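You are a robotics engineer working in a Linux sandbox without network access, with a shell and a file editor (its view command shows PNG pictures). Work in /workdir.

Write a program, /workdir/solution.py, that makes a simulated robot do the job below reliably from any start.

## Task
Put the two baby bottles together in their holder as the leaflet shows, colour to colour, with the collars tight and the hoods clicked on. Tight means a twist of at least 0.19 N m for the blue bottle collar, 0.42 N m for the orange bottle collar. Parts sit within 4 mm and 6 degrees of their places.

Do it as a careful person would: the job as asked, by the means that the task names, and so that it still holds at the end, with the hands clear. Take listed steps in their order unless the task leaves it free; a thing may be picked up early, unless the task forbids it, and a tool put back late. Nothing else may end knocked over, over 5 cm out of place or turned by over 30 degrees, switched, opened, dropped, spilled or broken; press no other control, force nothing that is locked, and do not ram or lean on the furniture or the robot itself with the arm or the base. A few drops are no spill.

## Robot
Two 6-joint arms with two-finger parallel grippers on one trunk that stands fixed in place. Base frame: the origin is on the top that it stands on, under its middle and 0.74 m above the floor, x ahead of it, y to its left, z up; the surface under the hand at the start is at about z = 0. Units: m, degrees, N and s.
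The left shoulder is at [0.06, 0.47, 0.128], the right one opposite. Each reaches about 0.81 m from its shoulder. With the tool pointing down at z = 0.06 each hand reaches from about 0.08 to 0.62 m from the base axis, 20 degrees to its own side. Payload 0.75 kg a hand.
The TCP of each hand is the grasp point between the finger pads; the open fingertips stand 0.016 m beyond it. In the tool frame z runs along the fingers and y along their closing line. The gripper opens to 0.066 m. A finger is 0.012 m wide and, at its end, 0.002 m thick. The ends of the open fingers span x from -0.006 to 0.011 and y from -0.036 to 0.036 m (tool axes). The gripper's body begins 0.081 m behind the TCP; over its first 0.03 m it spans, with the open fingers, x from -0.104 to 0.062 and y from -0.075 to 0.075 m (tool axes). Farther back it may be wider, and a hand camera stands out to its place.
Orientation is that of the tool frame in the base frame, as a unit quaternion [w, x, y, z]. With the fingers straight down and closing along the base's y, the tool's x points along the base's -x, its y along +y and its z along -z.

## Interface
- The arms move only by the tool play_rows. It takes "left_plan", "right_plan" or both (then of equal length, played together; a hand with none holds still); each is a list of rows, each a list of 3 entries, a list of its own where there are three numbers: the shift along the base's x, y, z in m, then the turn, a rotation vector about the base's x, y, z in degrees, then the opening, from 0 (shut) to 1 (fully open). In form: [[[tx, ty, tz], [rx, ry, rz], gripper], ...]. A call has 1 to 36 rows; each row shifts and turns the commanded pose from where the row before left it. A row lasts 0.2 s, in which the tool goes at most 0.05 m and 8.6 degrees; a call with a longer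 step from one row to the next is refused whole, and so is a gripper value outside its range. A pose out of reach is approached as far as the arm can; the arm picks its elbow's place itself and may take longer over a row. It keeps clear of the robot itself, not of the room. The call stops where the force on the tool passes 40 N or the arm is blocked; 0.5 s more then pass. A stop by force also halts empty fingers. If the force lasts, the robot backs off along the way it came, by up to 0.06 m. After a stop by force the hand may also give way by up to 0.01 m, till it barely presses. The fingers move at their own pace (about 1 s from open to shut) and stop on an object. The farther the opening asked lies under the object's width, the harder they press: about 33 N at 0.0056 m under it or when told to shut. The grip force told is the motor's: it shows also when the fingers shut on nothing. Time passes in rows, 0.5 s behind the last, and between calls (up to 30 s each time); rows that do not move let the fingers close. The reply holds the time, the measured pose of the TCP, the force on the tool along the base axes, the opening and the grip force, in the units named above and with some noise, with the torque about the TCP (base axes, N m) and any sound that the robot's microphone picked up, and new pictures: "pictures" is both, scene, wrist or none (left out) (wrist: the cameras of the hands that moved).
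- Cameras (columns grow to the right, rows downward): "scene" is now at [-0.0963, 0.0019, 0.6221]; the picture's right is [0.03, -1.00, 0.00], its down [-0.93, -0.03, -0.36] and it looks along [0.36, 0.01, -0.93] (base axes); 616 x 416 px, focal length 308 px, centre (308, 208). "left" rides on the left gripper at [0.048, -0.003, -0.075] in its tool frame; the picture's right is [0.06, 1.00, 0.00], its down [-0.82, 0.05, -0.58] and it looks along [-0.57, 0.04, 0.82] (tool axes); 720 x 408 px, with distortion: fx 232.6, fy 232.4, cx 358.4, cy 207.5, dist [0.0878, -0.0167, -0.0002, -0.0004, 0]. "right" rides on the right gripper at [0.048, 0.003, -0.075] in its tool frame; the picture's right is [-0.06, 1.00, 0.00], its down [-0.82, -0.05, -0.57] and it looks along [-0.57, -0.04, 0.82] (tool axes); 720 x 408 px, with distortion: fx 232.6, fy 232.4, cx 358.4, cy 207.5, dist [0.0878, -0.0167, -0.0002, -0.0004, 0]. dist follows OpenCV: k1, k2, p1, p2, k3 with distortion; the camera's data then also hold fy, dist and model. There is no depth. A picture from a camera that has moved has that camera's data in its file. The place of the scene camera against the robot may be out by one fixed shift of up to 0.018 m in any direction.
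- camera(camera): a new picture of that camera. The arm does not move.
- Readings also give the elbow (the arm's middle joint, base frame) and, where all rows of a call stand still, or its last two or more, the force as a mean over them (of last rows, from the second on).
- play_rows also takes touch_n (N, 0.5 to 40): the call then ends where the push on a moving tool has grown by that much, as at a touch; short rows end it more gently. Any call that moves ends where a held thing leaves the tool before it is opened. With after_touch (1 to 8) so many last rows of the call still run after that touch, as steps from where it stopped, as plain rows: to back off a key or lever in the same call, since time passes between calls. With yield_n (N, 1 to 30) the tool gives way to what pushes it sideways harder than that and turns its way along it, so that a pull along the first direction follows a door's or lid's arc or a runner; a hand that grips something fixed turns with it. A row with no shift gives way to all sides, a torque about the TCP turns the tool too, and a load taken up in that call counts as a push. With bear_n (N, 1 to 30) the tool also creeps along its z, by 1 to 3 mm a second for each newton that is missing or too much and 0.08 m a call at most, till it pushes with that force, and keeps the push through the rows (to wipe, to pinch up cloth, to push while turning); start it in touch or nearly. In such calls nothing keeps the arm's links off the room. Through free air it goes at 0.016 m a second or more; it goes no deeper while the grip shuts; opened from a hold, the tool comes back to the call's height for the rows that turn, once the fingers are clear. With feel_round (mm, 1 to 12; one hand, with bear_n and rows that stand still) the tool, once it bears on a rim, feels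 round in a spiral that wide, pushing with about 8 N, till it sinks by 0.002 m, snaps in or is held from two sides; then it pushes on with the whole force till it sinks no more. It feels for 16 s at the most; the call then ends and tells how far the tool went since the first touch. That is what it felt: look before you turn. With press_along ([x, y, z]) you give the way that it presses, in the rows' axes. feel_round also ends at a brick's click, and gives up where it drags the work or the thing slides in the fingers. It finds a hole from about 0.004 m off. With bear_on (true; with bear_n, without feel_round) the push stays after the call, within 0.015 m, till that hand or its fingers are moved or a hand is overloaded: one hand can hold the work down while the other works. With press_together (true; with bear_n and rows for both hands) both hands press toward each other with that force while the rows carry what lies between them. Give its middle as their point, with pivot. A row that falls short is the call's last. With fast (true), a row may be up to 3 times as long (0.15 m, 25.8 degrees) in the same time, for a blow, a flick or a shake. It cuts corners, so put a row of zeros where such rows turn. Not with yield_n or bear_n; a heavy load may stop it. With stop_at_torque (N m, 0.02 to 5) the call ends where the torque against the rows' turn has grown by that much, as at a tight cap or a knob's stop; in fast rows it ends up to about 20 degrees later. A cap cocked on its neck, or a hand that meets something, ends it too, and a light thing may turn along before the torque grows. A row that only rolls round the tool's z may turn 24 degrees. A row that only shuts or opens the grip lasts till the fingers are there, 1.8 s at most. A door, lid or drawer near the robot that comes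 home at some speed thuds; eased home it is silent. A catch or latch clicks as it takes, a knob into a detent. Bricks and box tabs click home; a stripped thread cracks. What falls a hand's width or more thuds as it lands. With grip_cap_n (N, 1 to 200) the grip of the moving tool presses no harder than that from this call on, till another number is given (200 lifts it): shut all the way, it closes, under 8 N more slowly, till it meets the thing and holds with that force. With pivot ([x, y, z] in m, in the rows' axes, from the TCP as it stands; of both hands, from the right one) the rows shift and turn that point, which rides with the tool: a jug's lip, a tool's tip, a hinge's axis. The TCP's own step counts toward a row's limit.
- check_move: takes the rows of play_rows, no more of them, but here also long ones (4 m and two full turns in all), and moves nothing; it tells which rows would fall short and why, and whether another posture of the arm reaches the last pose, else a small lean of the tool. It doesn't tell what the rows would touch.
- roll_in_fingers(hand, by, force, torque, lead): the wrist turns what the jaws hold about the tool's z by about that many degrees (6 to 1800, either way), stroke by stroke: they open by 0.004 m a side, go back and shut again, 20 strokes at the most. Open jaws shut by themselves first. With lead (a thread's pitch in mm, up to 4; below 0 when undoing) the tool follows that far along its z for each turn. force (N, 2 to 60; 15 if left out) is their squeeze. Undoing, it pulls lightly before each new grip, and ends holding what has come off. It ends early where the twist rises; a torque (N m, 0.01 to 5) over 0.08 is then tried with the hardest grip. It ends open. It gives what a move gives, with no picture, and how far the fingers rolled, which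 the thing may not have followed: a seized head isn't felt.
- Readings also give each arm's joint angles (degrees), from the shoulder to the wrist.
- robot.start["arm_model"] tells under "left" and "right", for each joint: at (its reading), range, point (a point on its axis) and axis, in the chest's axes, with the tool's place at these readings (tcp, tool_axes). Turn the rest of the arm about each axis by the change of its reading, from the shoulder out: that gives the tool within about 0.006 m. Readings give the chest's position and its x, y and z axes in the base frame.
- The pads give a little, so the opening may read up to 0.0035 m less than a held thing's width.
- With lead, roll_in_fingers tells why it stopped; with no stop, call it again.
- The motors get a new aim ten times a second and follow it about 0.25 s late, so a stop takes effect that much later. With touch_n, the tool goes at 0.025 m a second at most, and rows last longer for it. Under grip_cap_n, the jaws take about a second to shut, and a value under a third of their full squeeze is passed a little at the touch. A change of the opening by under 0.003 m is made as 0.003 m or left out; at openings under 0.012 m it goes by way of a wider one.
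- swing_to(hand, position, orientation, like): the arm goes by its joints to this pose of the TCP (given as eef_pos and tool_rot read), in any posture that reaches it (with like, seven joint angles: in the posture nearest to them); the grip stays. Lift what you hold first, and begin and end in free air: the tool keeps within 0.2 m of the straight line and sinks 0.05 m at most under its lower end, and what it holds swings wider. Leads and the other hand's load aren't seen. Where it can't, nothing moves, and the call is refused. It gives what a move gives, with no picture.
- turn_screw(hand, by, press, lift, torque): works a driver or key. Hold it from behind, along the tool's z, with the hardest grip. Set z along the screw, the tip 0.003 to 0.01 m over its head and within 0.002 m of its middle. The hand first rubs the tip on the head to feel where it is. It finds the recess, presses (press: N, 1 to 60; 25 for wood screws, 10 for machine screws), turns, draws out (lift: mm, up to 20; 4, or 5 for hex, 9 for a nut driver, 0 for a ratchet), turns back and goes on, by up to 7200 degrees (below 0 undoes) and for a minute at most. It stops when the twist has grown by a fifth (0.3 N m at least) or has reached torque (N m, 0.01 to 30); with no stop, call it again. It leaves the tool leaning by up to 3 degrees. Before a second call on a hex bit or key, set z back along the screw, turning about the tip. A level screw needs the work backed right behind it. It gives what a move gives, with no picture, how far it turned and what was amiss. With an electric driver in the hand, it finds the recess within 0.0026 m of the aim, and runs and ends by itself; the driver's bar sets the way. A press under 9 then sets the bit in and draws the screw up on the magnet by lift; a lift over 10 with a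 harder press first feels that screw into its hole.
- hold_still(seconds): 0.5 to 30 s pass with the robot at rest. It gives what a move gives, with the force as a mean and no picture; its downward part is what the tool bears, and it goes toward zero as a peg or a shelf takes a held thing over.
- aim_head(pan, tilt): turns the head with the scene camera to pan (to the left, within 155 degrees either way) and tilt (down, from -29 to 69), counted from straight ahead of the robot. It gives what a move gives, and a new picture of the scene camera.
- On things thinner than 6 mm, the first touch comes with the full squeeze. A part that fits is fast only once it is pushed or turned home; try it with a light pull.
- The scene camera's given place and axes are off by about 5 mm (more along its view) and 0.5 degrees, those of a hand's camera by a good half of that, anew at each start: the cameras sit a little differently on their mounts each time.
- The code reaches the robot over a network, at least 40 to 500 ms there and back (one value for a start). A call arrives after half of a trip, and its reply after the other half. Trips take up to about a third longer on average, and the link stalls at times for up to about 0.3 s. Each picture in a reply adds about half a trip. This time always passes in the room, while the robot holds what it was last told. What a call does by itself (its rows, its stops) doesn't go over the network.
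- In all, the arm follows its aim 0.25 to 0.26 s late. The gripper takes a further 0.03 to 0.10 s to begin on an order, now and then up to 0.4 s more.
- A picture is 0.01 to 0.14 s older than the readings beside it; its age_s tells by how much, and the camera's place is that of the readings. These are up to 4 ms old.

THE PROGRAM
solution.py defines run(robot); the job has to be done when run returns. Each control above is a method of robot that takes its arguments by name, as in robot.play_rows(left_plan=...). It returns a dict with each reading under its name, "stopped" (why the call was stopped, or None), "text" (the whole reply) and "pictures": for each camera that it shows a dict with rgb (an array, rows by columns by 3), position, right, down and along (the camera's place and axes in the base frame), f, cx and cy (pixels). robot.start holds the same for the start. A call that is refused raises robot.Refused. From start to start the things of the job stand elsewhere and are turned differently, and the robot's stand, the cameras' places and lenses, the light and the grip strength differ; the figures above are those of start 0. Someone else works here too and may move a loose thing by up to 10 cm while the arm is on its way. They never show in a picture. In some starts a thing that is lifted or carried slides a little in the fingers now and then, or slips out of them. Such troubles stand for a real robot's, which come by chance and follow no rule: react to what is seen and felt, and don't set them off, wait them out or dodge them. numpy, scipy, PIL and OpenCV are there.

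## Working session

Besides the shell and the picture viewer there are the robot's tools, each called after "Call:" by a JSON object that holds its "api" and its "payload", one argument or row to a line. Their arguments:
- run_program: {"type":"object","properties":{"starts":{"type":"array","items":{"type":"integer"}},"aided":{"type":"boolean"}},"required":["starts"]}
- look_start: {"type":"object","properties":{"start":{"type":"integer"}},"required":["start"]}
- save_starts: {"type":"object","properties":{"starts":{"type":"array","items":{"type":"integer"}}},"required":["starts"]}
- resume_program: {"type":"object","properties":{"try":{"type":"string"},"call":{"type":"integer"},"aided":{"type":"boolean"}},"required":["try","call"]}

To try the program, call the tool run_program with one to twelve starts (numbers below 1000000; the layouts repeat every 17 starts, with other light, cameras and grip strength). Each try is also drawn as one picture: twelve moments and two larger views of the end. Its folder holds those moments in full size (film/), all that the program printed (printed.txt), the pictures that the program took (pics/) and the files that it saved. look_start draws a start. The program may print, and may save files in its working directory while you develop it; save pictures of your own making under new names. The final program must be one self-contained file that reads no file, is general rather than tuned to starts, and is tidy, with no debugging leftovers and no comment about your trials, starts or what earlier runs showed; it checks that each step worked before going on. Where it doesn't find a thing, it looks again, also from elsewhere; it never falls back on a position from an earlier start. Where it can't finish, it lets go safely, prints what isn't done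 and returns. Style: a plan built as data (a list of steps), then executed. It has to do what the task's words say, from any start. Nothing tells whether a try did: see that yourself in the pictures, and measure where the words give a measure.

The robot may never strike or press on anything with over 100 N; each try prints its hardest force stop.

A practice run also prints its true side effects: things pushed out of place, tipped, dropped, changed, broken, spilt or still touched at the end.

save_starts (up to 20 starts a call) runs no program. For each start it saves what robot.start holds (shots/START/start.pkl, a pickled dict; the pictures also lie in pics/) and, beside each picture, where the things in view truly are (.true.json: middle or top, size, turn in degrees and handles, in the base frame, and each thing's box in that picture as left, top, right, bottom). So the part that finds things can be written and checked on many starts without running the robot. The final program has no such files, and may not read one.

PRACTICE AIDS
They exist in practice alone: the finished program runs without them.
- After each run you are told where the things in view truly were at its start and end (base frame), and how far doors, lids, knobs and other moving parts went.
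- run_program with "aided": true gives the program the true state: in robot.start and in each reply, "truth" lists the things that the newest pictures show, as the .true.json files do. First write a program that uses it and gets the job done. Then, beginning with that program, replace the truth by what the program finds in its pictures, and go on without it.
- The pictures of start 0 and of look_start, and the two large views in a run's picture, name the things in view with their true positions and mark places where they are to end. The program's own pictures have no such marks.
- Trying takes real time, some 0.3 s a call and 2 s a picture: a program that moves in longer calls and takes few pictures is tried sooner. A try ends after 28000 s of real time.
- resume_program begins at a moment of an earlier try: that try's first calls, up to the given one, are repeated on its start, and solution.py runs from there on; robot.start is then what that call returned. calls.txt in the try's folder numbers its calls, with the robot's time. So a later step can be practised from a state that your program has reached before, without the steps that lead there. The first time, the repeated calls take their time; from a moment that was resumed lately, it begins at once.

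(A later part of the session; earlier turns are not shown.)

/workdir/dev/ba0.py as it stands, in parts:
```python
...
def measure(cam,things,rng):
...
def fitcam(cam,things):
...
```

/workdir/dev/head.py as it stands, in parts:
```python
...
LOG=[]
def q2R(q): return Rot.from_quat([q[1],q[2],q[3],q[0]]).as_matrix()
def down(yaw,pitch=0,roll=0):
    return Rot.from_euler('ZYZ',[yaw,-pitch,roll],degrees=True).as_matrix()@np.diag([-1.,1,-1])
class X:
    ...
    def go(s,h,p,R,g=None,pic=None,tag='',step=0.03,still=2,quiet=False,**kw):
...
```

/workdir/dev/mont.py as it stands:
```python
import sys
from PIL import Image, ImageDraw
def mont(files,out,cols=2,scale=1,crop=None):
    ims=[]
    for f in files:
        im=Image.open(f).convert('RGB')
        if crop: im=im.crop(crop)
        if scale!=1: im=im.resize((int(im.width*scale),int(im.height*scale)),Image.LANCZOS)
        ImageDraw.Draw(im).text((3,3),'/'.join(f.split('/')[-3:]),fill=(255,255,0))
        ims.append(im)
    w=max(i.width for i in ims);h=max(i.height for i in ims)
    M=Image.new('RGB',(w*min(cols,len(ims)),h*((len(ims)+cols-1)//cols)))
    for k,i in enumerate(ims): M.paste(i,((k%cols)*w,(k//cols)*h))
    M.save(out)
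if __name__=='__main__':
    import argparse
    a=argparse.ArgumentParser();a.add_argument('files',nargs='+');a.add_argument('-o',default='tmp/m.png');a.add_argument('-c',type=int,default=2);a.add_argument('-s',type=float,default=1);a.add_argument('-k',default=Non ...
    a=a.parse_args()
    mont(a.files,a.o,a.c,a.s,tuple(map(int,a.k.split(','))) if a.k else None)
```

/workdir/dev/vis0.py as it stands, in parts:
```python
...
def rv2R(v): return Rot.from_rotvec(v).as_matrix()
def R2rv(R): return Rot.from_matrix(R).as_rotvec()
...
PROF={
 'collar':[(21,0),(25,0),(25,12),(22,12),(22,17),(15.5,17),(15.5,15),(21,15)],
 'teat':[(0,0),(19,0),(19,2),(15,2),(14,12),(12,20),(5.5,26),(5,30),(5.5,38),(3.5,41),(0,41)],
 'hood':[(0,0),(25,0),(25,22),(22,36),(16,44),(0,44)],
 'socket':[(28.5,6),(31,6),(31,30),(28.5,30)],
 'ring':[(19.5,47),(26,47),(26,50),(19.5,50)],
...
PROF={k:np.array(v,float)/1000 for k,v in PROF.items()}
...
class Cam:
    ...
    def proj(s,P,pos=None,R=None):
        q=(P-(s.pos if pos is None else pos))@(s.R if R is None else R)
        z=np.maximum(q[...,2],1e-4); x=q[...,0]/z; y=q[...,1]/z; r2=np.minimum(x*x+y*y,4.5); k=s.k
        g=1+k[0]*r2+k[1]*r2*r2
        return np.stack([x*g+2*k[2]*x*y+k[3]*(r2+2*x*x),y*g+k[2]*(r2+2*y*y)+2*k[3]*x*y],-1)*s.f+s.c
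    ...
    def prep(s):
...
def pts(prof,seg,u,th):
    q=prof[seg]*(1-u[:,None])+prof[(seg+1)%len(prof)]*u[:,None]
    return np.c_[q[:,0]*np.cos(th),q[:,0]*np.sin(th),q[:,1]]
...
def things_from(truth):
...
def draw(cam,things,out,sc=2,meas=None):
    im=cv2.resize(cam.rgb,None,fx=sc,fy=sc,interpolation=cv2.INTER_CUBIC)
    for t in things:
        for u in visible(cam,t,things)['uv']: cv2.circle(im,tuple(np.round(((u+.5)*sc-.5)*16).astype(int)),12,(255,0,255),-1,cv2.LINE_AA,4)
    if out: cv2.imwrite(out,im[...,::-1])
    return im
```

```bash
cd /workdir && cat > dev/kin.py <<'EOF'
import numpy as np
def rx(a): c,s=np.cos(a),np.sin(a); return np.array([[1,0,0],[0,c,-s],[0,s,c]])
def ry(a): c,s=np.cos(a),np.sin(a); return np.array([[c,0,s],[0,1,0],[-s,0,c]])
def rz(a): c,s=np.cos(a),np.sin(a); return np.array([[c,-s,0],[s,c,0],[0,0,1]])
SIDE={'left':1,'right':-1}
def fk(h,q,full=False):
    s=-SIDE[h]; q=np.radians(q)
    p0=np.array([0.06,-s*0.47,0.128])
    R1=rz(s*q[0]); R2=R1@ry(q[1]); p2=p0+R2@[0.05955,0,0.3]
    R3=R2@ry(q[2]-np.pi/2); p3=p2+R3[:,0]*0.3
    R4=R3@rx(s*q[3]); R5=R4@ry(q[4]); R6=R5@rx(s*q[5])
    p=p3+R6[:,0]*0.1997; R=R6@ry(np.pi/2)
    if full: return p,R,np.array([p0,p0,p2,p3,p3,p3]),np.array([[0,0,s],R1[:,1],R1[:,1],s*R3[:,0],R4[:,1],s*R6[:,0]])
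    return p,R
def q6(r,h): q=r[h+'_joint angles']; return np.array(q[:2]+q[3:],float)
def gtorque(h,q):
    p,R,P,A=fk(h,q,True)
    M=[(1,0.8,(P[1]+P[2])/2+0.2*(P[2]-P[1])),(2,0.32,P[2]+(P[3]-P[2])*0.35),(3,0.41,P[2]+(P[3]-P[2])*0.84),(4,0.12,P[3]+R[:,2]*0.047),(5,0.6,P[3]+R[:,2]*0.11-R[:,0]*0.02)]
    return np.array([sum(A[j]@np.cross(c-P[j],[0,0,-9.81*m]) for l,m,c in M if l>=j) for j in range(6)])
EOF
cat > dev/ba1.py <<'EOF'
import sys,pickle; sys.path.insert(0,'dev')
from ba0 import *
from kin import *
def load(runs):
    V=[]
    for run in runs:
        for i,(tag,h,p,R,r) in enumerate(pickle.load(open(run+'/log.pkl','rb'))):
            if h not in r.get('pictures',{}): continue
            c=Cam(r['pictures'][h]); c.prep(); c.h_=h; c.q=q6(r,h); c.p0=c.pos.copy(); c.R0=c.R.copy(); c.id=run[5:8]+'.%d'%i
            c.tp=np.array(r[h+'_eef_pos']); c.tR=q2R(r[h+'_tool_rot']); V.append(c)
            if 'truth' in r and len(V)==1: truth=r['truth']
    return V,truth
def basis(c):
    p,R,P,A=fk(c.h_,c.q,True)
    J=np.c_[np.cross(A,c.p0-P)*1000*np.pi/180,A].T
    return J,R
def setx(c,x): c.x=x; c.pos=c.p0+x[:3]/1000; c.R=rv2R(np.radians(x[3:]))@c.R0
if __name__=='__main__':
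    V,truth=load(['runs/003_start0','runs/004_start0'])
    for c in V[:3]+V[-3:]:
        p,R=fk(c.h_,c.q); print((p-c.tp)*1000,np.degrees(R2rv(R@c.tR.T)),(c.p0-c.tp)@c.tR*1000)
    things=things_from(truth)
    for c in V:
        x0=np.array([-1,-3,-2.5,-.5,1.2,-.4] if c.h_=='right' else [-4,8,3,1,2.3,2.8])
        setx(c,x0); r=fitcam(c,things)
        if r is None: c.ok=False; continue
        setx(c,np.r_[(c.pos-c.p0)*1000,np.degrees(R2rv(c.R@c.R0.T))]); c.ok=r[1]>=4 and r[2]>150 and np.abs(c.x-x0)[3:].max()<2.2
    V=[c for c in V if c.ok]
    # free shape parameters: (kind, list of (vertex, coord))
    SP=[('collar',[(1,0),(2,0)]),('collar',[(2,1),(3,1)]),('collar',[(3,0),(4,0)]),('collar',[(4,1),(5,1)]),('collar',[(5,0),(6,0)]),('collar',[(6,1),(7,1)]),
        ('socket',[(0,0),(3,0)]),('socket',[(1,0),(2,0)]),('socket',[(0,1),(1,1)]),('socket',[(2,1),(3,1)]),
        ('ring',[(0,0),(3,0)]),('ring',[(1,0),(2,0)]),('ring',[(0,1),(1,1)]),('ring',[(2,1),(3,1)]),
        ('band',[(0,1),(1,1)]),('band',[(2,1),(3,1)]),('band',[(1,0),(2,0)]),
        ('hood',[(1,0)]),('hood',[(2,0)]),('hood',[(2,1)]),('hood',[(3,0)]),('hood',[(4,0)]),('hood',[(4,1),(5,1)]),
        ('teat',[(1,0),(2,0)]),('teat',[(2,1),(3,1)]),('teat',[(4,0)]),('teat',[(4,1)]),('teat',[(5,0)]),('teat',[(5,1)]),('teat',[(6,0)]),('teat',[(7,0)]),('teat',[(8,0)]),('teat',[(8,1)]),('teat',[(9,0)]),('teat',[(9,1),(10,1)])]
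    P0={k:v.copy() for k,v in PROF.items()}; T0=[t.pos.copy() for t in things]
    ns,nt=len(SP),2*len(things); g=np.zeros(ns+nt)
    def setg(g):
        for k in P0: PROF[k]=P0[k].copy()
        for (k,l),v in zip(SP,g):
            for a in l: PROF[k][a]+=v/1000
        for i,t in enumerate(things): t.pos=T0[i]+np.r_[g[ns+2*i:ns+2*i+2],0]/1000
    def res(c):
        W=np.vstack([pts(PROF[things[k].kind],v['S'],v['U'],v['TH'])+things[k].pos for k,v in c.M])
        return ((c.proj(W)-c.m)*c.n).sum(1)
    for it,rng in enumerate((6,5,4,3,3,2,2,2)):
        N=ns+nt+6*len(V); H=np.zeros((N,N)); b=np.zeros(N); allr=[]
        pr=np.r_[np.full(ns,1/1.**2),np.full(nt,1/0.1**2)]; H[:ns+nt,:ns+nt]+=np.diag(pr); b[:ns+nt]-=pr*g
        for ci,c in enumerate(V):
            c.M=measure(c,things,rng); c.m=np.vstack([v['m'] for k,v in c.M]); c.n=np.vstack([v['n'] for k,v in c.M])
            r=res(c); J=np.zeros((len(r),ns+nt+6)); allr.append(r)
            for j in range(ns+nt):
                g2=g.copy(); g2[j]+=.01; setg(g2); J[:,j]=(res(c)-r)/.01
            setg(g); x=c.x.copy()
            for j in range(6):
                x2=x.copy(); x2[j]+=.01; setx(c,x2); J[:,ns+nt+j]=(res(c)-r)/.01
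            setx(c,x); w=1/(1+(r/(rng/5))**2)
            idx=np.r_[np.arange(ns+nt),ns+nt+6*ci+np.arange(6)]
            H[np.ix_(idx,idx)]+=J.T@(J*w[:,None]); b[idx]-=J.T@(w*r); c.H=(J.T@(J*w[:,None]))[-6:,-6:]
        d=np.linalg.solve(H+1e-3*np.eye(N),b)*1.3; g+=d[:ns+nt]; setg(g)
        for ci,c in enumerate(V): setx(c,c.x+d[ns+nt+6*ci:][:6])
        print(it,np.median(np.abs(np.concatenate(allr))))
    for k in PROF: print(k,np.round(PROF[k]*1000,1).tolist())
    print(g[ns:], np.linalg.norm(things[0].pos-things[1].pos))
    for c in V:
        J,R=basis(c); print(c.id,c.h_[0],np.round(c.q),c.x,'sd',np.round(0.5*np.sqrt(np.diag(np.linalg.inv(c.H)))[[0,2,3]],2))
    pickle.dump(([(c.id,c.h_,c.q,c.p0,c.R0,c.x,c.H) for c in V],PROF,[t.pos for t in things]),open('tmp/ba1.pkl','wb'))
    for c in V: draw(c,things,f'tmp/f{c.id}.png',3)
EOF
time python3 dev/ba1.py
```

```text
[ 0.02 -0.21 -0.59] [-0.09  0.12  0.01] [ 47.35   2.65 -76.01]
[ 0.16  0.15 -0.14] [-0.01  0.09  0.07] [ 47.48   2.49 -76.09]
[ 0.38 -0.38 -0.16] [-0.05 -0.03 -0.06] [ 47.79   2.71 -76.27]
[-0.24  0.12  0.14] [ 0.01 -0.08 -0.07] [ 47.03  -2.59 -75.2 ]
[-0.09  0.18 -0.34] [0.13 0.07 0.02] [ 46.76  -2.62 -75.26]
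[ 0.05 -0.51  0.32] [-0.05 -0.   -0.15] [ 46.74  -2.6  -75.02]
0 0.515509379264307
1 0.4066557592215503
2 0.3376549449765953
3 0.30215208011548017
4 0.29580821694115306
5 0.2566862279328356
6 0.26045718737416224
7 0.25478096480818785
collar [[21.0, 0.0], [25.1, 0.0], [25.1, 10.3], [21.2, 10.3], [21.2, 16.3], [15.3, 16.3], [15.3, 15.3], [21.0, 15.3]]
teat [[0.0, 0.0], [18.6, 0.0], [18.6, 5.6], [15.0, 5.6], [14.8, 12.2], [13.1, 21.5], [5.9, 26.0], [5.3, 30.0], [5.4, 37.5], [3.5, 40.6], [0.0, 40.6]]
hood [[0.0, 0.0], [24.6, 0.0], [24.8, 22.8], [20.6, 36.0], [17.5, 42.3], [0.0, 42.3]]
socket [[28.5, 4.9], [31.6, 4.9], [31.6, 28.7], [28.5, 28.7]]
ring [[20.3, 44.4], [25.8, 44.4], [25.8, 49.4], [20.3, 49.4]]
band [[26.9, 69.2], [26.6, 69.2], [26.6, 85.6], [26.9, 85.6]]
bottle [[0.0, 0.0], [27.0, 0.0], [27.0, 92.0], [18.0, 100.0], [18.0, 115.0], [0.0, 115.0]]
[ 0.44 -0.14  0.19 -0.06 -0.26  0.23 -0.05 -0.08 -0.02 -0.08 -0.09  0.23 -0.04 -0.01  0.01 -0.12 -0.24 -0.1   0.03  0.05  0.03  0.08] 0.11992905454032753
003.4 r [74. -4. 96.  1. 89. 29.] [ 2.87 -3.54 -0.91 -0.75  1.94  0.03] sd [0.62 0.26 0.08]
003.5 r [ 77.   1. 101.   1.  78. -12.] [ 1.67 -3.98 -3.13 -0.48  1.69 -0.35] sd [0.31 0.13 0.03]
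003.6 r [ 78.   6. 106.   1.  68. -13.] [ 2.25 -3.75 -3.29 -0.45  1.66 -0.69] sd [0.15 0.07 0.02]
003.7 r [ 78.   9. 110.   1.  60. -13.] [ 2.91 -3.69 -3.01 -0.53  1.57 -0.9 ] sd [0.09 0.05 0.02]
003.8 r [ 78.   2.  93.   1.  86. -12.] [ 0.95 -4.   -2.86 -0.52  1.57 -0.13] sd [0.41 0.15 0.04]
003.9 r [ 56. -34. 125.   1.  90. -34.] [ 0.29 -2.14 -3.81  0.49  2.17  0.11] sd [0.34 0.25 0.04]
003.10 r [ 54. -33. 143.   1.  70. -36.] [-0.12 -1.96 -4.    0.54  2.11 -0.62] sd [0.17 0.14 0.03]
003.12 r [105. -25. 119.   1.  86.  15.] [ 1.8  -4.61 -2.91 -1.5   1.11 -0.06] sd [0.4  0.23 0.03]
003.14 r [ 99.  -7. 125.   1.  63.   8.] [ 2.41 -4.47 -3.29 -1.3   1.03 -0.75] sd [0.18 0.24 0.04]
003.18 l [ 57.   2. 113.   1.  65. -34.] [-1.74  6.9   1.41  0.18  3.03  3.57] sd [0.23 0.28 0.04]
003.19 l [ 57.  -2.  99.   1.  85. -34.] [-0.99  6.5   2.18  0.12  3.23  2.6 ] sd [0.43 0.31 0.04]
003.20 l [ 79.  -7. 104.   1.  84. -11.] [-1.86  6.83  3.1   1.55  2.78  2.69] sd [0.29 0.22 0.03]
003.21 l [ 80.  -3. 108.   1.  75. -11.] [-1.78  6.85  2.88  1.6   2.73  3.13] sd [0.2  0.17 0.02]
003.22 l [ 80. -22. 127.   1.  75. -10.] [-3.34  7.1   1.75  1.47  2.52  3.08] sd [0.24 0.18 0.03]
003.24 l [ 58. -29. 144.   1.  66. -32.] [-5.84  4.8   1.36  0.26  2.45  3.59] sd [0.18 0.19 0.04]
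004.1 r [66. -1. 87.  1. 95.  6.] [ 0.71 -2.48  0.44 -0.57  1.59  0.27] sd [0.72 0.47 0.1 ]
004.2 r [74.  2. 88.  0. 89. 54.] [ 4.52 -4.46 -1.32 -0.94  2.17  0.14] sd [0.36 0.09 0.02]
004.3 r [74.  2. 88.  1. 90. 14.] [ 2.11 -3.18 -1.1  -0.68  1.71  0.06] sd [0.53 0.19 0.05]
004.4 r [ 74.   3.  88.   1.  90. -16.] [ 0.78 -3.81 -2.53 -0.34  1.61  0.09] sd [0.56 0.21 0.05]
004.5 r [ 74.   3.  87.   1.  91. -56.] [ 2.65 -3.39 -3.72 -0.36  2.29  0.22] sd [0.83 0.45 0.08]
004.6 r [74.  3. 98.  0. 78. 54.] [ 3.8  -2.81 -1.43 -1.13  2.01 -0.32] sd [0.24 0.08 0.03]
004.7 r [74.  3. 98.  1. 78. 14.] [ 2.29 -3.45 -1.87 -0.62  1.67 -0.3 ] sd [0.34 0.11 0.03]
004.8 r [ 74.   4.  98.   1.  79. -16.] [ 1.43 -3.76 -2.7  -0.35  1.71 -0.34] sd [0.31 0.13 0.03]
004.9 r [ 74.   4.  97.   1.  80. -56.] [ 1.57 -3.55 -2.97 -0.4   2.01 -0.26] sd [0.41 0.29 0.05]
004.10 r [ 75.  16.  76.  -1. 108.  -5.] [ 3.7  -3.8  -0.93 -0.63  2.13  0.09] sd [0.34 0.15 0.06]
004.11 r [78. 24. 69.  1. 88. -2.] [ 2.85 -4.76 -2.79 -0.46  1.65 -0.21] sd [0.38 0.26 0.06]
004.13 r [ 72. -16. 118.   4.  59. -10.] [ 1.16 -2.02 -3.54 -0.35  1.57 -0.52] sd [0.45 0.24 0.05]
004.51 l [73. 18. 74. -2. 89. 15.] [-2.47  4.22  3.51  1.29  2.45  2.59] sd [0.52 0.2  0.08]
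004.54 l [ 70.  17.  72.  -5. 112.  -9.] [-0.66  5.86  2.92  0.88  2.23  2.22] sd [0.5  0.18 0.05]
004.56 l [ 61. -21. 127.  23.  33. -30.] [-3.36  6.21  0.01 -0.17  4.01  2.31] sd [0.44 0.57 0.07]
004.58 l [ 67.  -3.  94.  -1.  91. -11.] [-1.98  5.67  2.48  0.7   2.96  2.45] sd [0.65 0.31 0.06]
004.60 l [ 30. -25. 141.   6.  57. -41.] [-6.04  1.37  1.95 -1.38  2.19  3.64] sd [0.22 0.22 0.03]
real	0m25.182s
user	0m33.589s
sys	0m0.655s
```

```bash
cd /workdir && cat > dev/ba2.py <<'EOF'
import sys,pickle; sys.path.insert(0,'dev')
from kin import *
np.set_printoptions(precision=2,suppress=True,linewidth=200)
V,PROF,T=pickle.load(open('tmp/ba1.pkl','rb'))
for h in('right','left'):
    sd=np.r_[np.full(6,2.),np.full(3,2.),np.full(3,.3),[.3,.3,1,1]]
    H=np.diag(1/sd**2); b=np.zeros(len(sd)); L=[]
    for id,hh,q,p0,R0,x,Hc in V:
        if hh!=h: continue
        p,R,P,A=fk(h,q,True); J=np.c_[np.cross(A,p0-P)*1000*np.pi/180,A].T; t=gtorque(h,q)
        M=np.zeros((6,6)); M[:3,:3]=R; M[3:,3:]=R
        B=np.c_[J,M,J[:,1:5]*t[1:5]]
        W=np.linalg.inv(np.linalg.inv(Hc)+np.diag([.2]*3+[.05]*3)**2)
        H+=B.T@W@B; b+=B.T@W@x; L.append((id,B,x,t))
    s=np.linalg.solve(H,b); print(h,s,'\n',np.sqrt(np.diag(np.linalg.inv(H))))
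    for id,B,x,t in L: print(id,x-B@s,t[1:5])
EOF
python3 dev/ba2.py; python3 -c "
from PIL import Image
L=[('003.7',(20,0,200,180)),('003.7',(540,0,720,180)),('003.7',(280,70,460,250)),('003.10',(235,30,455,250)),('003.22',(280,160,460,340)),('003.18',(280,60,460,240))]
M=Image.new('RGB',(1500,1000))
for k,(f,b) in enumerate(L):
    M.paste(Image.open('tmp/f'+f+'.png').crop([3*x for x in b]).resize((500,500),Image.BICUBIC),((k%3)*500,(k//3)*500))
M.save('tmp/m.png')"
```

```text
right [-1.07  0.08  0.57  1.91  1.33 -1.14  0.69 -0.92  3.71  0.3  -0.33 -0.   -0.01 -0.18 -0.99 -0.02] 
 [0.03 0.08 0.19 0.03 0.09 0.3  0.22 0.29 0.4  0.03 0.06 0.29 0.01 0.06 0.46 0.19]
003.4 [ 1.28  0.67  0.82 -0.06  0.24 -0.01] [4.27 3.56 0.05 0.1 ]
003.5 [-0.88 -0.32 -0.42  0.02 -0.16 -0.05] [ 4.75  3.51 -0.04  0.11]
003.6 [-0.4   0.05 -0.43  0.1  -0.09 -0.06] [ 5.07  3.33 -0.03  0.12]
003.7 [ 0.27  0.31 -0.04  0.09 -0.08 -0.04] [ 5.2   3.14 -0.03  0.12]
003.8 [-1.93 -0.25 -0.26 -0.04 -0.32 -0.04] [ 4.97  3.54 -0.04  0.1 ]
003.9 [ 1.53  0.05 -0.48  0.12  0.09  0.03] [ 1.17  3.56 -0.08  0.1 ]
003.10 [ 1.72  0.23 -0.46  0.2   0.1  -0.03] [ 1.14  3.35 -0.08  0.09]
003.12 [ 0.22 -1.56 -0.97 -0.1  -0.08 -0.02] [2.09 3.57 0.02 0.11]
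003.14 [ 0.1  -1.4  -0.83 -0.04 -0.14  0.03] [3.59 3.19 0.01 0.12]
004.1 [-1.05  2.03  2.58 -0.33 -0.24  0.04] [4.62 3.56 0.   0.11]
004.2 [ 2.67 -0.06  0.43 -0.03  0.5   0.06] [4.9  3.54 0.09 0.08]
004.3 [-0.39  1.11  0.87 -0.12 -0.03 -0.02] [4.99 3.58 0.02 0.12]
004.4 [-2.08  0.09  0.22 -0.01 -0.34  0.01] [ 5.03  3.57 -0.05  0.1 ]
004.5 [-0.3  -0.24  0.42 -0.15 -0.01  0.15] [ 5.03  3.51 -0.11  0.05]
004.6 [ 1.89  1.36  0.4  -0.19  0.37 -0.05] [5.   3.48 0.09 0.08]
004.7 [-0.09  0.65  0.21 -0.03 -0.03 -0.02] [5.04 3.52 0.02 0.12]
004.8 [-1.17  0.11  0.11  0.02 -0.2  -0.04] [ 5.06  3.5  -0.04  0.11]
004.9 [-1.14 -0.21  1.22 -0.16 -0.25  0.06] [ 5.04  3.44 -0.11  0.05]
004.10 [-0.21  1.43  0.42 -0.22 -0.11  0.06] [ 6.11  3.33 -0.   -0.13]
004.11 [-1.95 -0.45 -0.53  0.1  -0.14 -0.21] [ 7.04  3.57 -0.02  0.11]
004.13 [-0.32  0.21 -0.34  0.02  0.04 -0.11] [ 3.21  3.73 -0.06  0.34]
left [-1.07 -0.49 -0.03  2.76  1.53  1.28  2.7   1.63 -0.37 -0.23  0.46 -0.05  0.06  0.03 -1.91  0.33] 
 [0.06 0.15 0.29 0.06 0.14 0.3  0.42 0.43 0.44 0.07 0.12 0.29 0.01 0.08 0.48 0.22]
003.18 [ 1.08  0.79  0.02 -0.03  0.29 -0.04] [ 4.65  3.22 -0.07  0.1 ]
003.19 [ 1.66  0.38  0.78  0.05  0.31 -0.1 ] [ 4.49  3.51 -0.08  0.08]
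003.20 [-0.37  0.09  0.72  0.26  0.01  0.  ] [ 3.98  3.54 -0.03  0.11]
003.21 [-0.44  0.21  0.56  0.25  0.01  0.04] [ 4.32  3.47 -0.03  0.12]
003.22 [-0.22  0.66 -0.57  0.2  -0.16 -0.02] [ 2.35  3.46 -0.03  0.11]
003.24 [-0.42  0.19  0.15  0.14 -0.21  0.02] [ 1.37  3.24 -0.07  0.1 ]
004.51 [-2.05 -2.27  0.79  0.16 -0.56  0.05] [6.53 3.56 0.05 0.1 ]
004.54 [-1.42 -0.39 -0.65 -0.09 -0.18 -0.06] [ 6.15  3.32  0.04 -0.14]
004.56 [-0.64  1.23  0.79 -0.12 -0.22 -0.08] [ 2.85  3.88 -0.16  0.49]
004.58 [ 0.19 -0.89  0.13  0.01  0.04 -0.01] [ 4.45  3.55 -0.01  0.09]
004.60 [ 0.27 -0.7   1.23 -0.05 -0.44  0.06] [ 1.9   3.29 -0.12  0.17]
```

View /workdir/tmp/m.png

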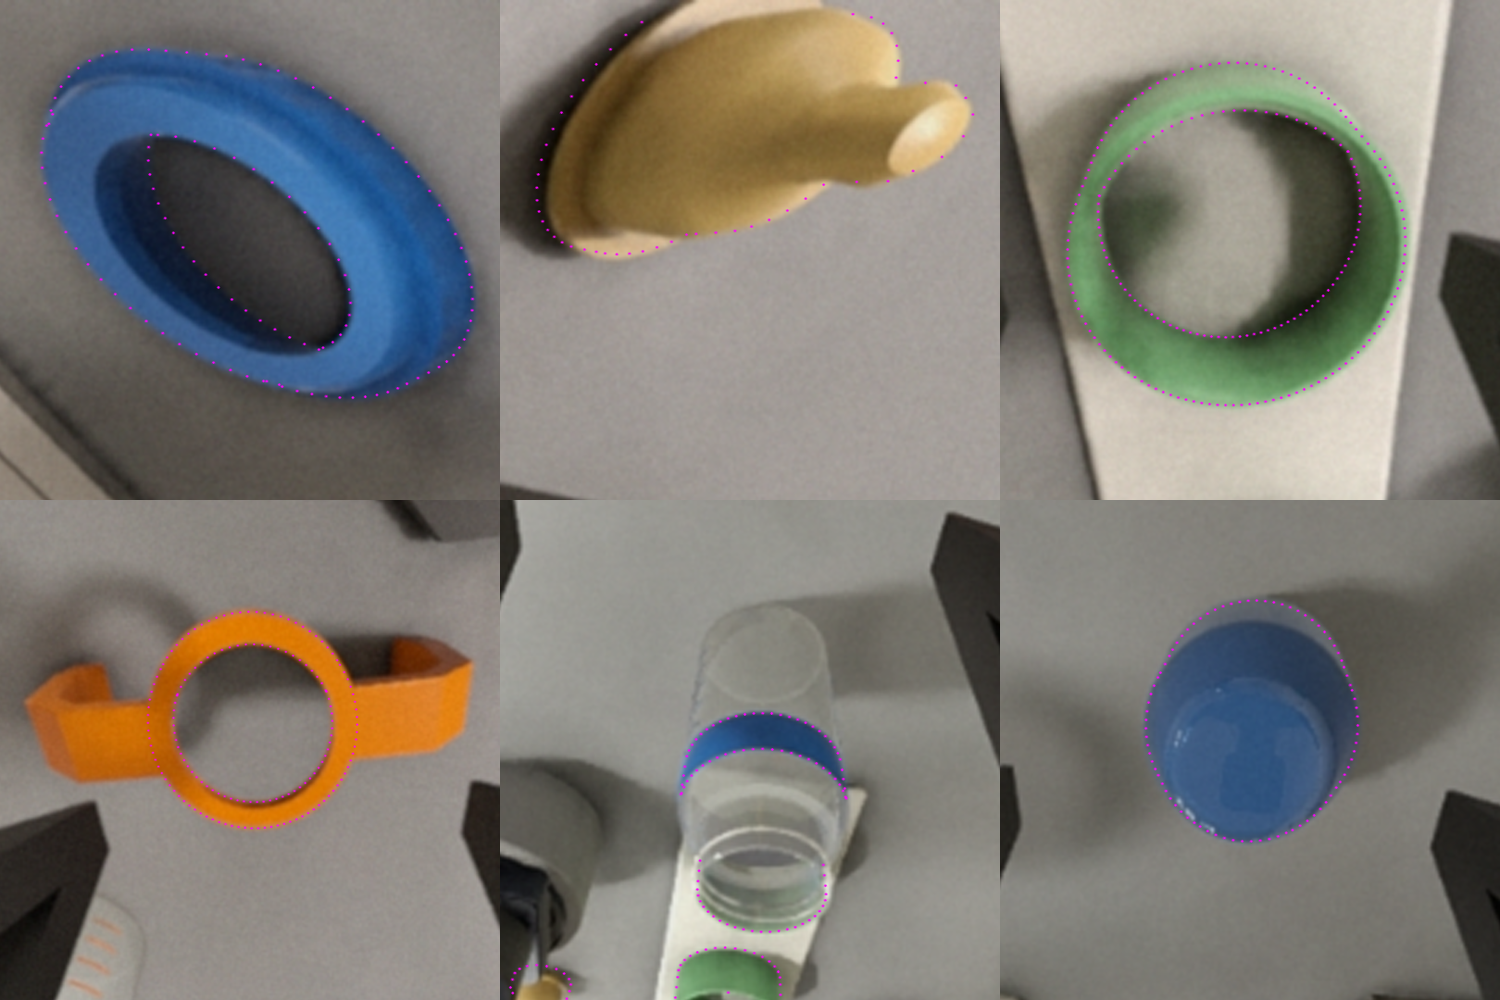

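```bash
cd /workdir
cat >> dev/kin.py <<'EOF'
def ik(h,p,R):
    s=-SIDE[h]; w=p-0.1997*R[:,2]-[0.06,-s*0.47,0.128]
    a=np.arctan2(w[1],w[0]); r=np.hypot(w[0],w[1]); d=np.hypot(r,w[2]); L1=np.hypot(0.05955,0.3); b=np.arctan2(0.05955,0.3)
    c=(d*d-L1*L1-0.09)/(0.6*L1)
    if abs(c)>1: return None
    e=np.arccos(c); q2=np.arctan2(r,w[2])-np.arctan2(0.3*np.sin(e),L1+0.3*np.cos(e))-b; q3=e+b
    M=(rz(a)@ry(q2+q3-np.pi/2)).T@R@ry(-np.pi/2)
    return np.degrees([s*a,q2,q3,s*np.arctan2(M[1,0],-M[2,0]),np.arccos(np.clip(M[0,0],-1,1)),s*np.arctan2(M[0,1],M[0,2])])
EOF
cat > dev/exp3.py <<'EOF'
def fine_q(r,h):
    q=q6(r,h); p,R,P,A=fk(h,q,True); J=np.c_[np.cross(A,p-P)*1000*np.pi/180,A].T
    e=np.r_[(np.array(r[h+'_eef_pos'])-p)*1000,Rot.from_matrix(q2R(r[h+'_tool_rot'])@R.T).as_rotvec(degrees=True)]
    W=np.diag(1/np.array([.08]*3+[.04]*3)**2)
    return q+np.linalg.solve(J.T@W@J+np.eye(6)/.04**2,J.T@W@e)
def main(x):
    np.set_printoptions(precision=2,suppress=True,linewidth=200)
    h='right'; rb=x.robot
    x.go('left',[0.25,0.35,0.3],down(-30))
    def quat(R): q=Rot.from_matrix(R).as_quat(); return [q[3],q[0],q[1],q[2]]
    p=np.array([0.2,-0.1,0.25]); R=down(70)
    x.go('right',[0.25,-0.1,0.25],down(0))
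    r=rb.swing_to(hand=h,position=list(p),orientation=quat(R)); print(r['text']); x.cmd[h]=[p,R]
    def goq(Q,still=1):
        rows=[]
        for q in Q:
            p,R=fk(h,q); rows.append([list(p-x.cmd[h][0]),list(Rot.from_matrix(R@x.cmd[h][1].T).as_rotvec(degrees=True)),1]); x.cmd[h]=[p,R]
        return rb.play_rows(right_plan=rows+[[[0,0,0],[0,0,0],1]]*still)
    for p in([0.15,-0.1,0.17],[0.15,0.05,0.17]):
        x.go(h,p,R); q0=ik(h,np.array(p),R); print(q0)
        for a in(2,1.5,1,.5,0,-.5,-1,-1.5,-2,-1.5,-1,-.5,0,.5,1,1,1,1):
            r=goq([q0+a]); print(a,fine_q(r,h)-q0-a,r['right_force'],r['time_s'])
        r=rb.hold_still(seconds=10); print('hold',fine_q(r,h)-q0-a,r['right_force'])
        for rep in(1,2):
          for a0 in(2,-2):
            goq([q0+a0])
            r=goq([q0+a*(-1)**i for i,a in enumerate(np.linspace(1.2,0,16)) for _ in range(rep)]); print('dither',rep,a0,fine_q(r,h)-q0,(np.array(r['right_eef_pos'])-p)*1000,r['right_force'],r['time_s'])
EOF
cat dev/head.py dev/kin.py dev/exp3.py > solution.py
```

```text
(no output)
```

Call:
{"api": "run_program", "payload": {
  "starts": [0]
}}

```text
start 0: the program crashed; ended at 45 s after 27 calls; force stops 0; side effects: none; picture: runs/005_start0/film.png
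truly, at the start (base frame, m): bottle holder middle [0.133, -0.049, 0.015], turned -91.0 degrees; blue baby bottle middle [0.117, 0.133, 0.058], turned 179.0 degrees; bottle teat middle [0.097, 0.241, 0.021], turned 99.0 degrees; orange baby bottle middle [0.24, -0.238, 0.058], turned 61.0 degrees; bottle teat middle [0.014, -0.147, 0.021], turned 0.0 degrees; orange handle ring middle [0.157, -0.336, 0.025], turned -180.0 degrees; blue bottle collar middle [0.245, -0.15, 0.009], turned -111.0 degrees; blue bottle hood middle [0.247, 0.182, 0.022], turned 15.0 degrees; orange bottle collar middle [0.151, 0.319, 0.009], turned -113.0 degrees; orange bottle hood middle [-0.003, -0.253, 0.022], turned 128.0 degrees; leaflet middle [0.405, -0.119, 0.133], turned -88.0 degrees; mug middle [0.48, 0.47, 0.048], turned -50.0 degrees
truly, at the end (base frame, m): bottle holder middle [0.133, -0.049, 0.015], turned -91.0 degrees; blue baby bottle middle [0.117, 0.133, 0.058], turned 179.0 degrees; bottle teat middle [0.097, 0.241, 0.021], turned 99.0 degrees; orange baby bottle middle [0.24, -0.238, 0.058], turned 61.0 degrees; bottle teat middle [0.014, -0.147, 0.021], turned 0.0 degrees; orange handle ring middle [0.157, -0.336, 0.025], turned -180.0 degrees; blue bottle collar middle [0.245, -0.15, 0.009], turned -111.0 degrees; blue bottle hood middle [0.247, 0.182, 0.022], turned 15.0 degrees; orange bottle collar middle [0.151, 0.319, 0.009], turned -113.0 degrees; orange bottle hood middle [-0.003, -0.253, 0.022], turned 128.0 degrees; leaflet middle [0.405, -0.119, 0.133], turned -88.0 degrees; mug middle [0.48, 0.47, 0.048], turned -50.0 degrees
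2, -0.0001, 0.1278]
chest axes: [[1.0, 0.0, 0.0], [0.0, 1.0, 0.0], [0.0, 0.0, 1.0]]
head pan, tilt: [1.7, 68.8]
2  r [ 0.15 -0.1   0.17] err [ 0.5 -0.7 -9.6] [-1.6  0.4  0. ] None [3.5, 12.7, 2.5]
[76.33  4.97 95.01  0.   80.02  6.33]
2 [ 0.09  0.3   0.06 -0.19 -0.08 -0.03] [-1.4, -1.4, 1.3] 8.8
1.5 [0.01 0.85 0.57 0.21 0.1  0.02] [-1.1, 2.4, -0.8] 9.9
1 [ 0.26  1.35  0.67 -0.07  0.23  0.42] [0.0, -1.5, -4.5] 11.0
0.5 [-0.1   1.5   0.89  0.14  0.11 -0.34] [0.3, 2.2, -4.1] 12.1
0 [0.12 1.44 0.95 0.09 0.14 0.11] [0.1, 1.9, -4.2] 13.2
-0.5 [0.16 1.62 0.72 0.11 0.29 0.31] [1.0, 1.0, -5.1] 14.2
-1 [ 0.16  1.48  0.89 -0.    0.18  0.42] [1.1, 2.6, -4.8] 15.3
-1.5 [ 0.05  1.52  0.79  0.15  0.29 -0.1 ] [1.0, 0.0, -5.4] 16.4
-2 [0.1  1.44 0.9  0.26 0.26 0.1 ] [0.0, 1.1, -5.4] 17.5
-1.5 [-0.08  0.92  0.38 -0.07  0.16 -0.2 ] [0.5, -3.1, -4.7] 18.5
-1 [ 0.03  0.44  0.11 -0.23 -0.05 -0.18] [2.2, 3.6, 2.1] 19.6
-0.5 [ 0.09 -0.02  0.26 -0.16 -0.23  0.16] [0.8, 1.1, 3.3] 20.7
0 [-0.02  0.01  0.35 -0.08 -0.22 -0.09] [0.0, -0.8, 2.2] 21.9
0.5 [-0.    0.11  0.16 -0.23 -0.26 -0.25] [0.1, 1.2, 3.0] 23.0
1 [-0.13  0.    0.3  -0.08 -0.35 -0.02] [0.7, 1.0, 3.0] 24.1
1 [-0.05  0.18  0.3  -0.09 -0.26 -0.02] [-0.5, -1.3, 3.0] 25.2
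1 [-0.02  0.2   0.33 -0.12 -0.25 -0.01] [-0.8, -2.0, 2.3] 26.3
1 [-0.03  0.2   0.35 -0.12 -0.25 -0.01] [0.3, -1.4, 1.9] 27.4
hold [-0.02  0.26  0.51 -0.09 -0.2  -0.01] [-0.6, -2.1, 1.3]
dither 1 2 [-0.02  0.75  0.43 -0.13  0.25  0.09] [ 0.  -2.4 -7.2] [-0.2, -5.5, -3.4] 43.2
Traceback (most recent call last):
  File "solution.py", line 29, in run
    try: main(X(robot))
         ~~~~^^^^^^^^^^
  File "solution.py", line 84, in main
    r=goq([q0+a*(-1)**i for i,a in enumerate(np.linspace(1.2,0,16)) for _ in range(rep)]); print('dither',rep,a0,fine_q(r,h)-q0,(np.array(r['right_eef_pos'])-p)*1000,r['right_force'],r['time_s'])
  File "solution.py", line 75, in goq
    return rb.play_rows(right_plan=rows+[[[0,0,0],[0,0,0],1]]*still)
           ~~~~~~~~~~~~^^^^^^^^^^^^^^^^^^^^^^^^^^^^^^^^^^^^^^^^^^^^^
Refused: row 1 steps farther than a row can; nothing moved
```

```bash
cd /workdir; head -58 runs/005*/printed.txt | grep -v '^left_'
```

```text
0  l [0.25 0.35 0.3 ] err [ 1.5 -3.5  1.9] [-0.5  0.5  0.2] None [6.3, -5.2, 4.4]
1  r [ 0.25 -0.1   0.25] err [ 1.9  3.3 -3.9] [-0.6  0.1  0.1] None [7.6, 14.1, 4.0]
time_s: 5.8
right_eef_pos: [0.2014, -0.0976, 0.2398]
right_tool_rot: [-0.012, -0.572, 0.82, -0.007]
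right_force: [4.3, 13.0, 4.7]
right_ft_torque: [0.04, 0.03, -0.04]
right_opening: 0.0659
right_grip_force: 0.1
right_joint angles: [69.2, 8.8, 0.0, 76.6, 0.1, 96.2, -0.7]
right_elbow: [0.097, -0.372, 0.415]
chest position: [-0.0002, -0.0001, 0.1278]
chest axes: [[1.0, 0.0, 0.0], [0.0, 1.0, 0.0], [0.0, 0.0, 1.0]]
head pan, tilt: [1.7, 68.8]
2  r [ 0.15 -0.1   0.17] err [ 0.5 -0.7 -9.6] [-1.6  0.4  0. ] None [3.5, 12.7, 2.5]
[76.33  4.97 95.01  0.   80.02  6.33]
2 [ 0.09  0.3   0.06 -0.19 -0.08 -0.03] [-1.4, -1.4, 1.3] 8.8
1.5 [0.01 0.85 0.57 0.21 0.1  0.02] [-1.1, 2.4, -0.8] 9.9
1 [ 0.26  1.35  0.67 -0.07  0.23  0.42] [0.0, -1.5, -4.5] 11.0
0.5 [-0.1   1.5   0.89  0.14  0.11 -0.34] [0.3, 2.2, -4.1] 12.1
0 [0.12 1.44 0.95 0.09 0.14 0.11] [0.1, 1.9, -4.2] 13.2
-0.5 [0.16 1.62 0.72 0.11 0.29 0.31] [1.0, 1.0, -5.1] 14.2
-1 [ 0.16  1.48  0.89 -0.    0.18  0.42] [1.1, 2.6, -4.8] 15.3
-1.5 [ 0.05  1.52  0.79  0.15  0.29 -0.1 ] [1.0, 0.0, -5.4] 16.4
-2 [0.1  1.44 0.9  0.26 0.26 0.1 ] [0.0, 1.1, -5.4] 17.5
-1.5 [-0.08  0.92  0.38 -0.07  0.16 -0.2 ] [0.5, -3.1, -4.7] 18.5
-1 [ 0.03  0.44  0.11 -0.23 -0.05 -0.18] [2.2, 3.6, 2.1] 19.6
-0.5 [ 0.09 -0.02  0.26 -0.16 -0.23  0.16] [0.8, 1.1, 3.3] 20.7
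0 [-0.02  0.01  0.35 -0.08 -0.22 -0.09] [0.0, -0.8, 2.2] 21.9
0.5 [-0.    0.11  0.16 -0.23 -0.26 -0.25] [0.1, 1.2, 3.0] 23.0
1 [-0.13  0.    0.3  -0.08 -0.35 -0.02] [0.7, 1.0, 3.0] 24.1
1 [-0.05  0.18  0.3  -0.09 -0.26 -0.02] [-0.5, -1.3, 3.0] 25.2
1 [-0.02  0.2   0.33 -0.12 -0.25 -0.01] [-0.8, -2.0, 2.3] 26.3
1 [-0.03  0.2   0.35 -0.12 -0.25 -0.01] [0.3, -1.4, 1.9] 27.4
hold [-0.02  0.26  0.51 -0.09 -0.2  -0.01] [-0.6, -2.1, 1.3]
dither 1 2 [-0.02  0.75  0.43 -0.13  0.25  0.09] [ 0.  -2.4 -7.2] [-0.2, -5.5, -3.4] 43.2
Traceback (most recent call last):
  File "solution.py", line 29, in run
    try: main(X(robot))
         ~~~~^^^^^^^^^^
  File "solution.py", line 84, in main
    r=goq([q0+a*(-1)**i for i,a in enumerate(np.linspace(1.2,0,16)) for _ in range(rep)]); print('dither',rep,a0,fine_q(r,h)-q0,(np.array(r['right_eef_pos'])-p)*1000,r['right_force'],r['time_s'])
  File "solution.py", line 75, in goq
    return rb.play_rows(right_plan=rows+[[[0,0,0],[0,0,0],1]]*still)
           ~~~~~~~~~~~~^^^^^^^^^^^^^^^^^^^^^^^^^^^^^^^^^^^^^^^^^^^^^
```

```bash
cd /workdir && cat > dev/arm0.py <<'EOF'
np.set_printoptions(precision=2,suppress=True,linewidth=200)
def fine_q(r,h):
    q=q6(r,h); p,R,P,A=fk(h,q,True); J=np.c_[np.cross(A,p-P)*1000*np.pi/180,A].T
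    e=np.r_[(np.array(r[h+'_eef_pos'])-p)*1000,Rot.from_matrix(q2R(r[h+'_tool_rot'])@R.T).as_rotvec(degrees=True)]
    W=np.diag(1/np.array([.08]*3+[.04]*3)**2)
    return q+np.linalg.solve(J.T@W@J+np.eye(6)/.04**2,J.T@W@e)
def quat(R): q=Rot.from_matrix(R).as_quat(); return [q[3],q[0],q[1],q[2]]
def extra(r): return [x for x in r['text'].split('\n') if not x.startswith(('left_','right_','time_s','chest','head','left joints','right joints','pictures','stops so'))]
BAND=np.array([0.08,0.6,0.27,0.13,0.22,0.1])
OFF={'right':np.array([-1.07,0.03,-0.07,1.91,1.33,-1.14]),'left':np.array([-1.07,-0.25,0.08,2.76,1.53,1.28])}
class Arm:
    def __init__(s,rb,h):
        s.rb=rb;s.h=h;s.r=r=rb.start; s.q=fine_q(r,h); s.dir=np.zeros(6); s.g=1 if r[h+'_grip_force']<2 else 0
        s.qc=s.q-np.array([0,.15,.15,0,0,0])*gtorque(h,s.q)
    def sync(s):
        p,R=fk(s.h,s.qc); s.take(s.rb.swing_to(hand=s.h,position=list(p),orientation=quat(R)))
    def take(s,r,tag=''):
        s.r=r; s.q=fine_q(r,s.h); LOG.append((tag,s.h,*fk(s.h,s.qc),r))
        if extra(r): print('   !!',len(LOG),extra(r))
        if 'commanded pose is now' in r['text']: s.qc=s.q.copy()
        return r
    def play(s,Q,still=1,tag='',**kw):
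        rows=[]; p0,R0=fk(s.h,s.qc)
        for q in Q:
            p,R=fk(s.h,q); rows.append([list(p-p0),list(Rot.from_matrix(R@R0.T).as_rotvec(degrees=True)),s.g]); p0,R0=p,R; s.qc=q
        kw[s.h+'_plan']=rows+[[[0,0,0],[0,0,0],s.g]]*still
        return s.take(s.rb.play_rows(**kw),tag)
    def pose(s): return fk(s.h,s.q+OFF[s.h])
    def go(s,p,R,step=0.025,relax=True,**kw):
        p=np.array(p,float); p0,R0=s.pose(); rv=Rot.from_matrix(R@R0.T).as_rotvec()
        n=int(max(1,np.ceil(np.linalg.norm(p-p0)/step),np.ceil(np.degrees(np.linalg.norm(rv))/6.5)))
        mid=s.q-s.qc+s.dir*BAND; Q=[]; ql=s.q; d=np.zeros(6)
        for u in np.arange(1,n+1)/n:
            q=ik(s.h,p0+(p-p0)*u,Rot.from_rotvec(rv*u).as_matrix()@R0)-OFF[s.h]
            m=np.abs(q-ql)>0.04; d=np.where(m,np.sign(q-ql),d); ql=np.where(m,q,ql)
            Q.append(ql-mid+d*BAND)
        if relax: Q+=[Q[-1],Q[-1],ql-mid]; d=d*0
        s.dir=d
        return s.play(Q,**kw)
    def servo(s,p,R,tol=0.0006,n=5,**kw):
        E=[]
        for i in range(n):
            s.go(p,R,**kw); e=s.pose()[0]-p; E.append(np.round(e*1000,1).tolist())
            if np.abs(e*[1,1,.6]).max()<tol: break
        print('servo',s.h[0],np.round(p,3).tolist(),E)
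    def grip(s,g,**kw):
        s.g=g; r=s.play([],still=3,**kw); print('grip',r[s.h+'_opening'],r[s.h+'_grip_force']); return r
    def look(s,*names,tag=''):
        r=s.play([],still=2,pictures='both',tag=tag)
        T=[t for t in r['truth'] if any(n in t['name'] for n in names)]
        print('look',len(LOG)-1,tag,np.round(s.pose()[0],4).tolist(),r[s.h+'_mean force'],[(t['name'],t['centre'],t['yaw'],t['tilt']) for t in T])
        return T
def run(robot):
    try: main(robot,Arm(robot,'left'),Arm(robot,'right'))
    finally: pickle.dump(LOG,open('log.pkl','wb'))
EOF
cat > dev/exp4.py <<'EOF'
def main(rb,L,R):
    L.sync();R.sync()
    R.go([0.22,-0.35,0.3],down(45))
    for A,name,b,so,yaw in((L,'blue baby',[0.117,0.133],[0.1342,0.011],-85),(R,'orange baby',[0.24,-0.238],[0.1324,-0.1091],85)):
        D=down(yaw)
        A.go(b+[0.25],D); A.servo(b+[0.145],D); A.look(name)
        A.servo(b+[0.112],D,step=0.01); A.look(name); A.grip(0); A.look(name,tag='gripped')
        A.go(b+[0.17],D); A.look(name); A.servo(so+[0.16],D); t=A.look(name)[0]
        so=list(np.array(so)*2-t['centre'][:2])
        A.servo(so+[0.148],D); A.look(name)
        for z in(0.14,0.13,0.122,0.117,0.112,0.107):
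            r=A.go(so+[z],D,step=0.004,relax=False); print(z,A.pose()[0]*1000,r[A.h+'_force'])
        A.look(name,'holder',tag='in')
        A.grip(1); A.go(so+[0.16],D); A.look(name,'holder')
        A.go(so+[0.22],D); A.go([0.22,0.35*SIDE[A.h],0.3],down(-45*SIDE[A.h]))
EOF
cat dev/head.py dev/kin.py dev/arm0.py dev/exp4.py > solution.py
```

```text
(no output)
```

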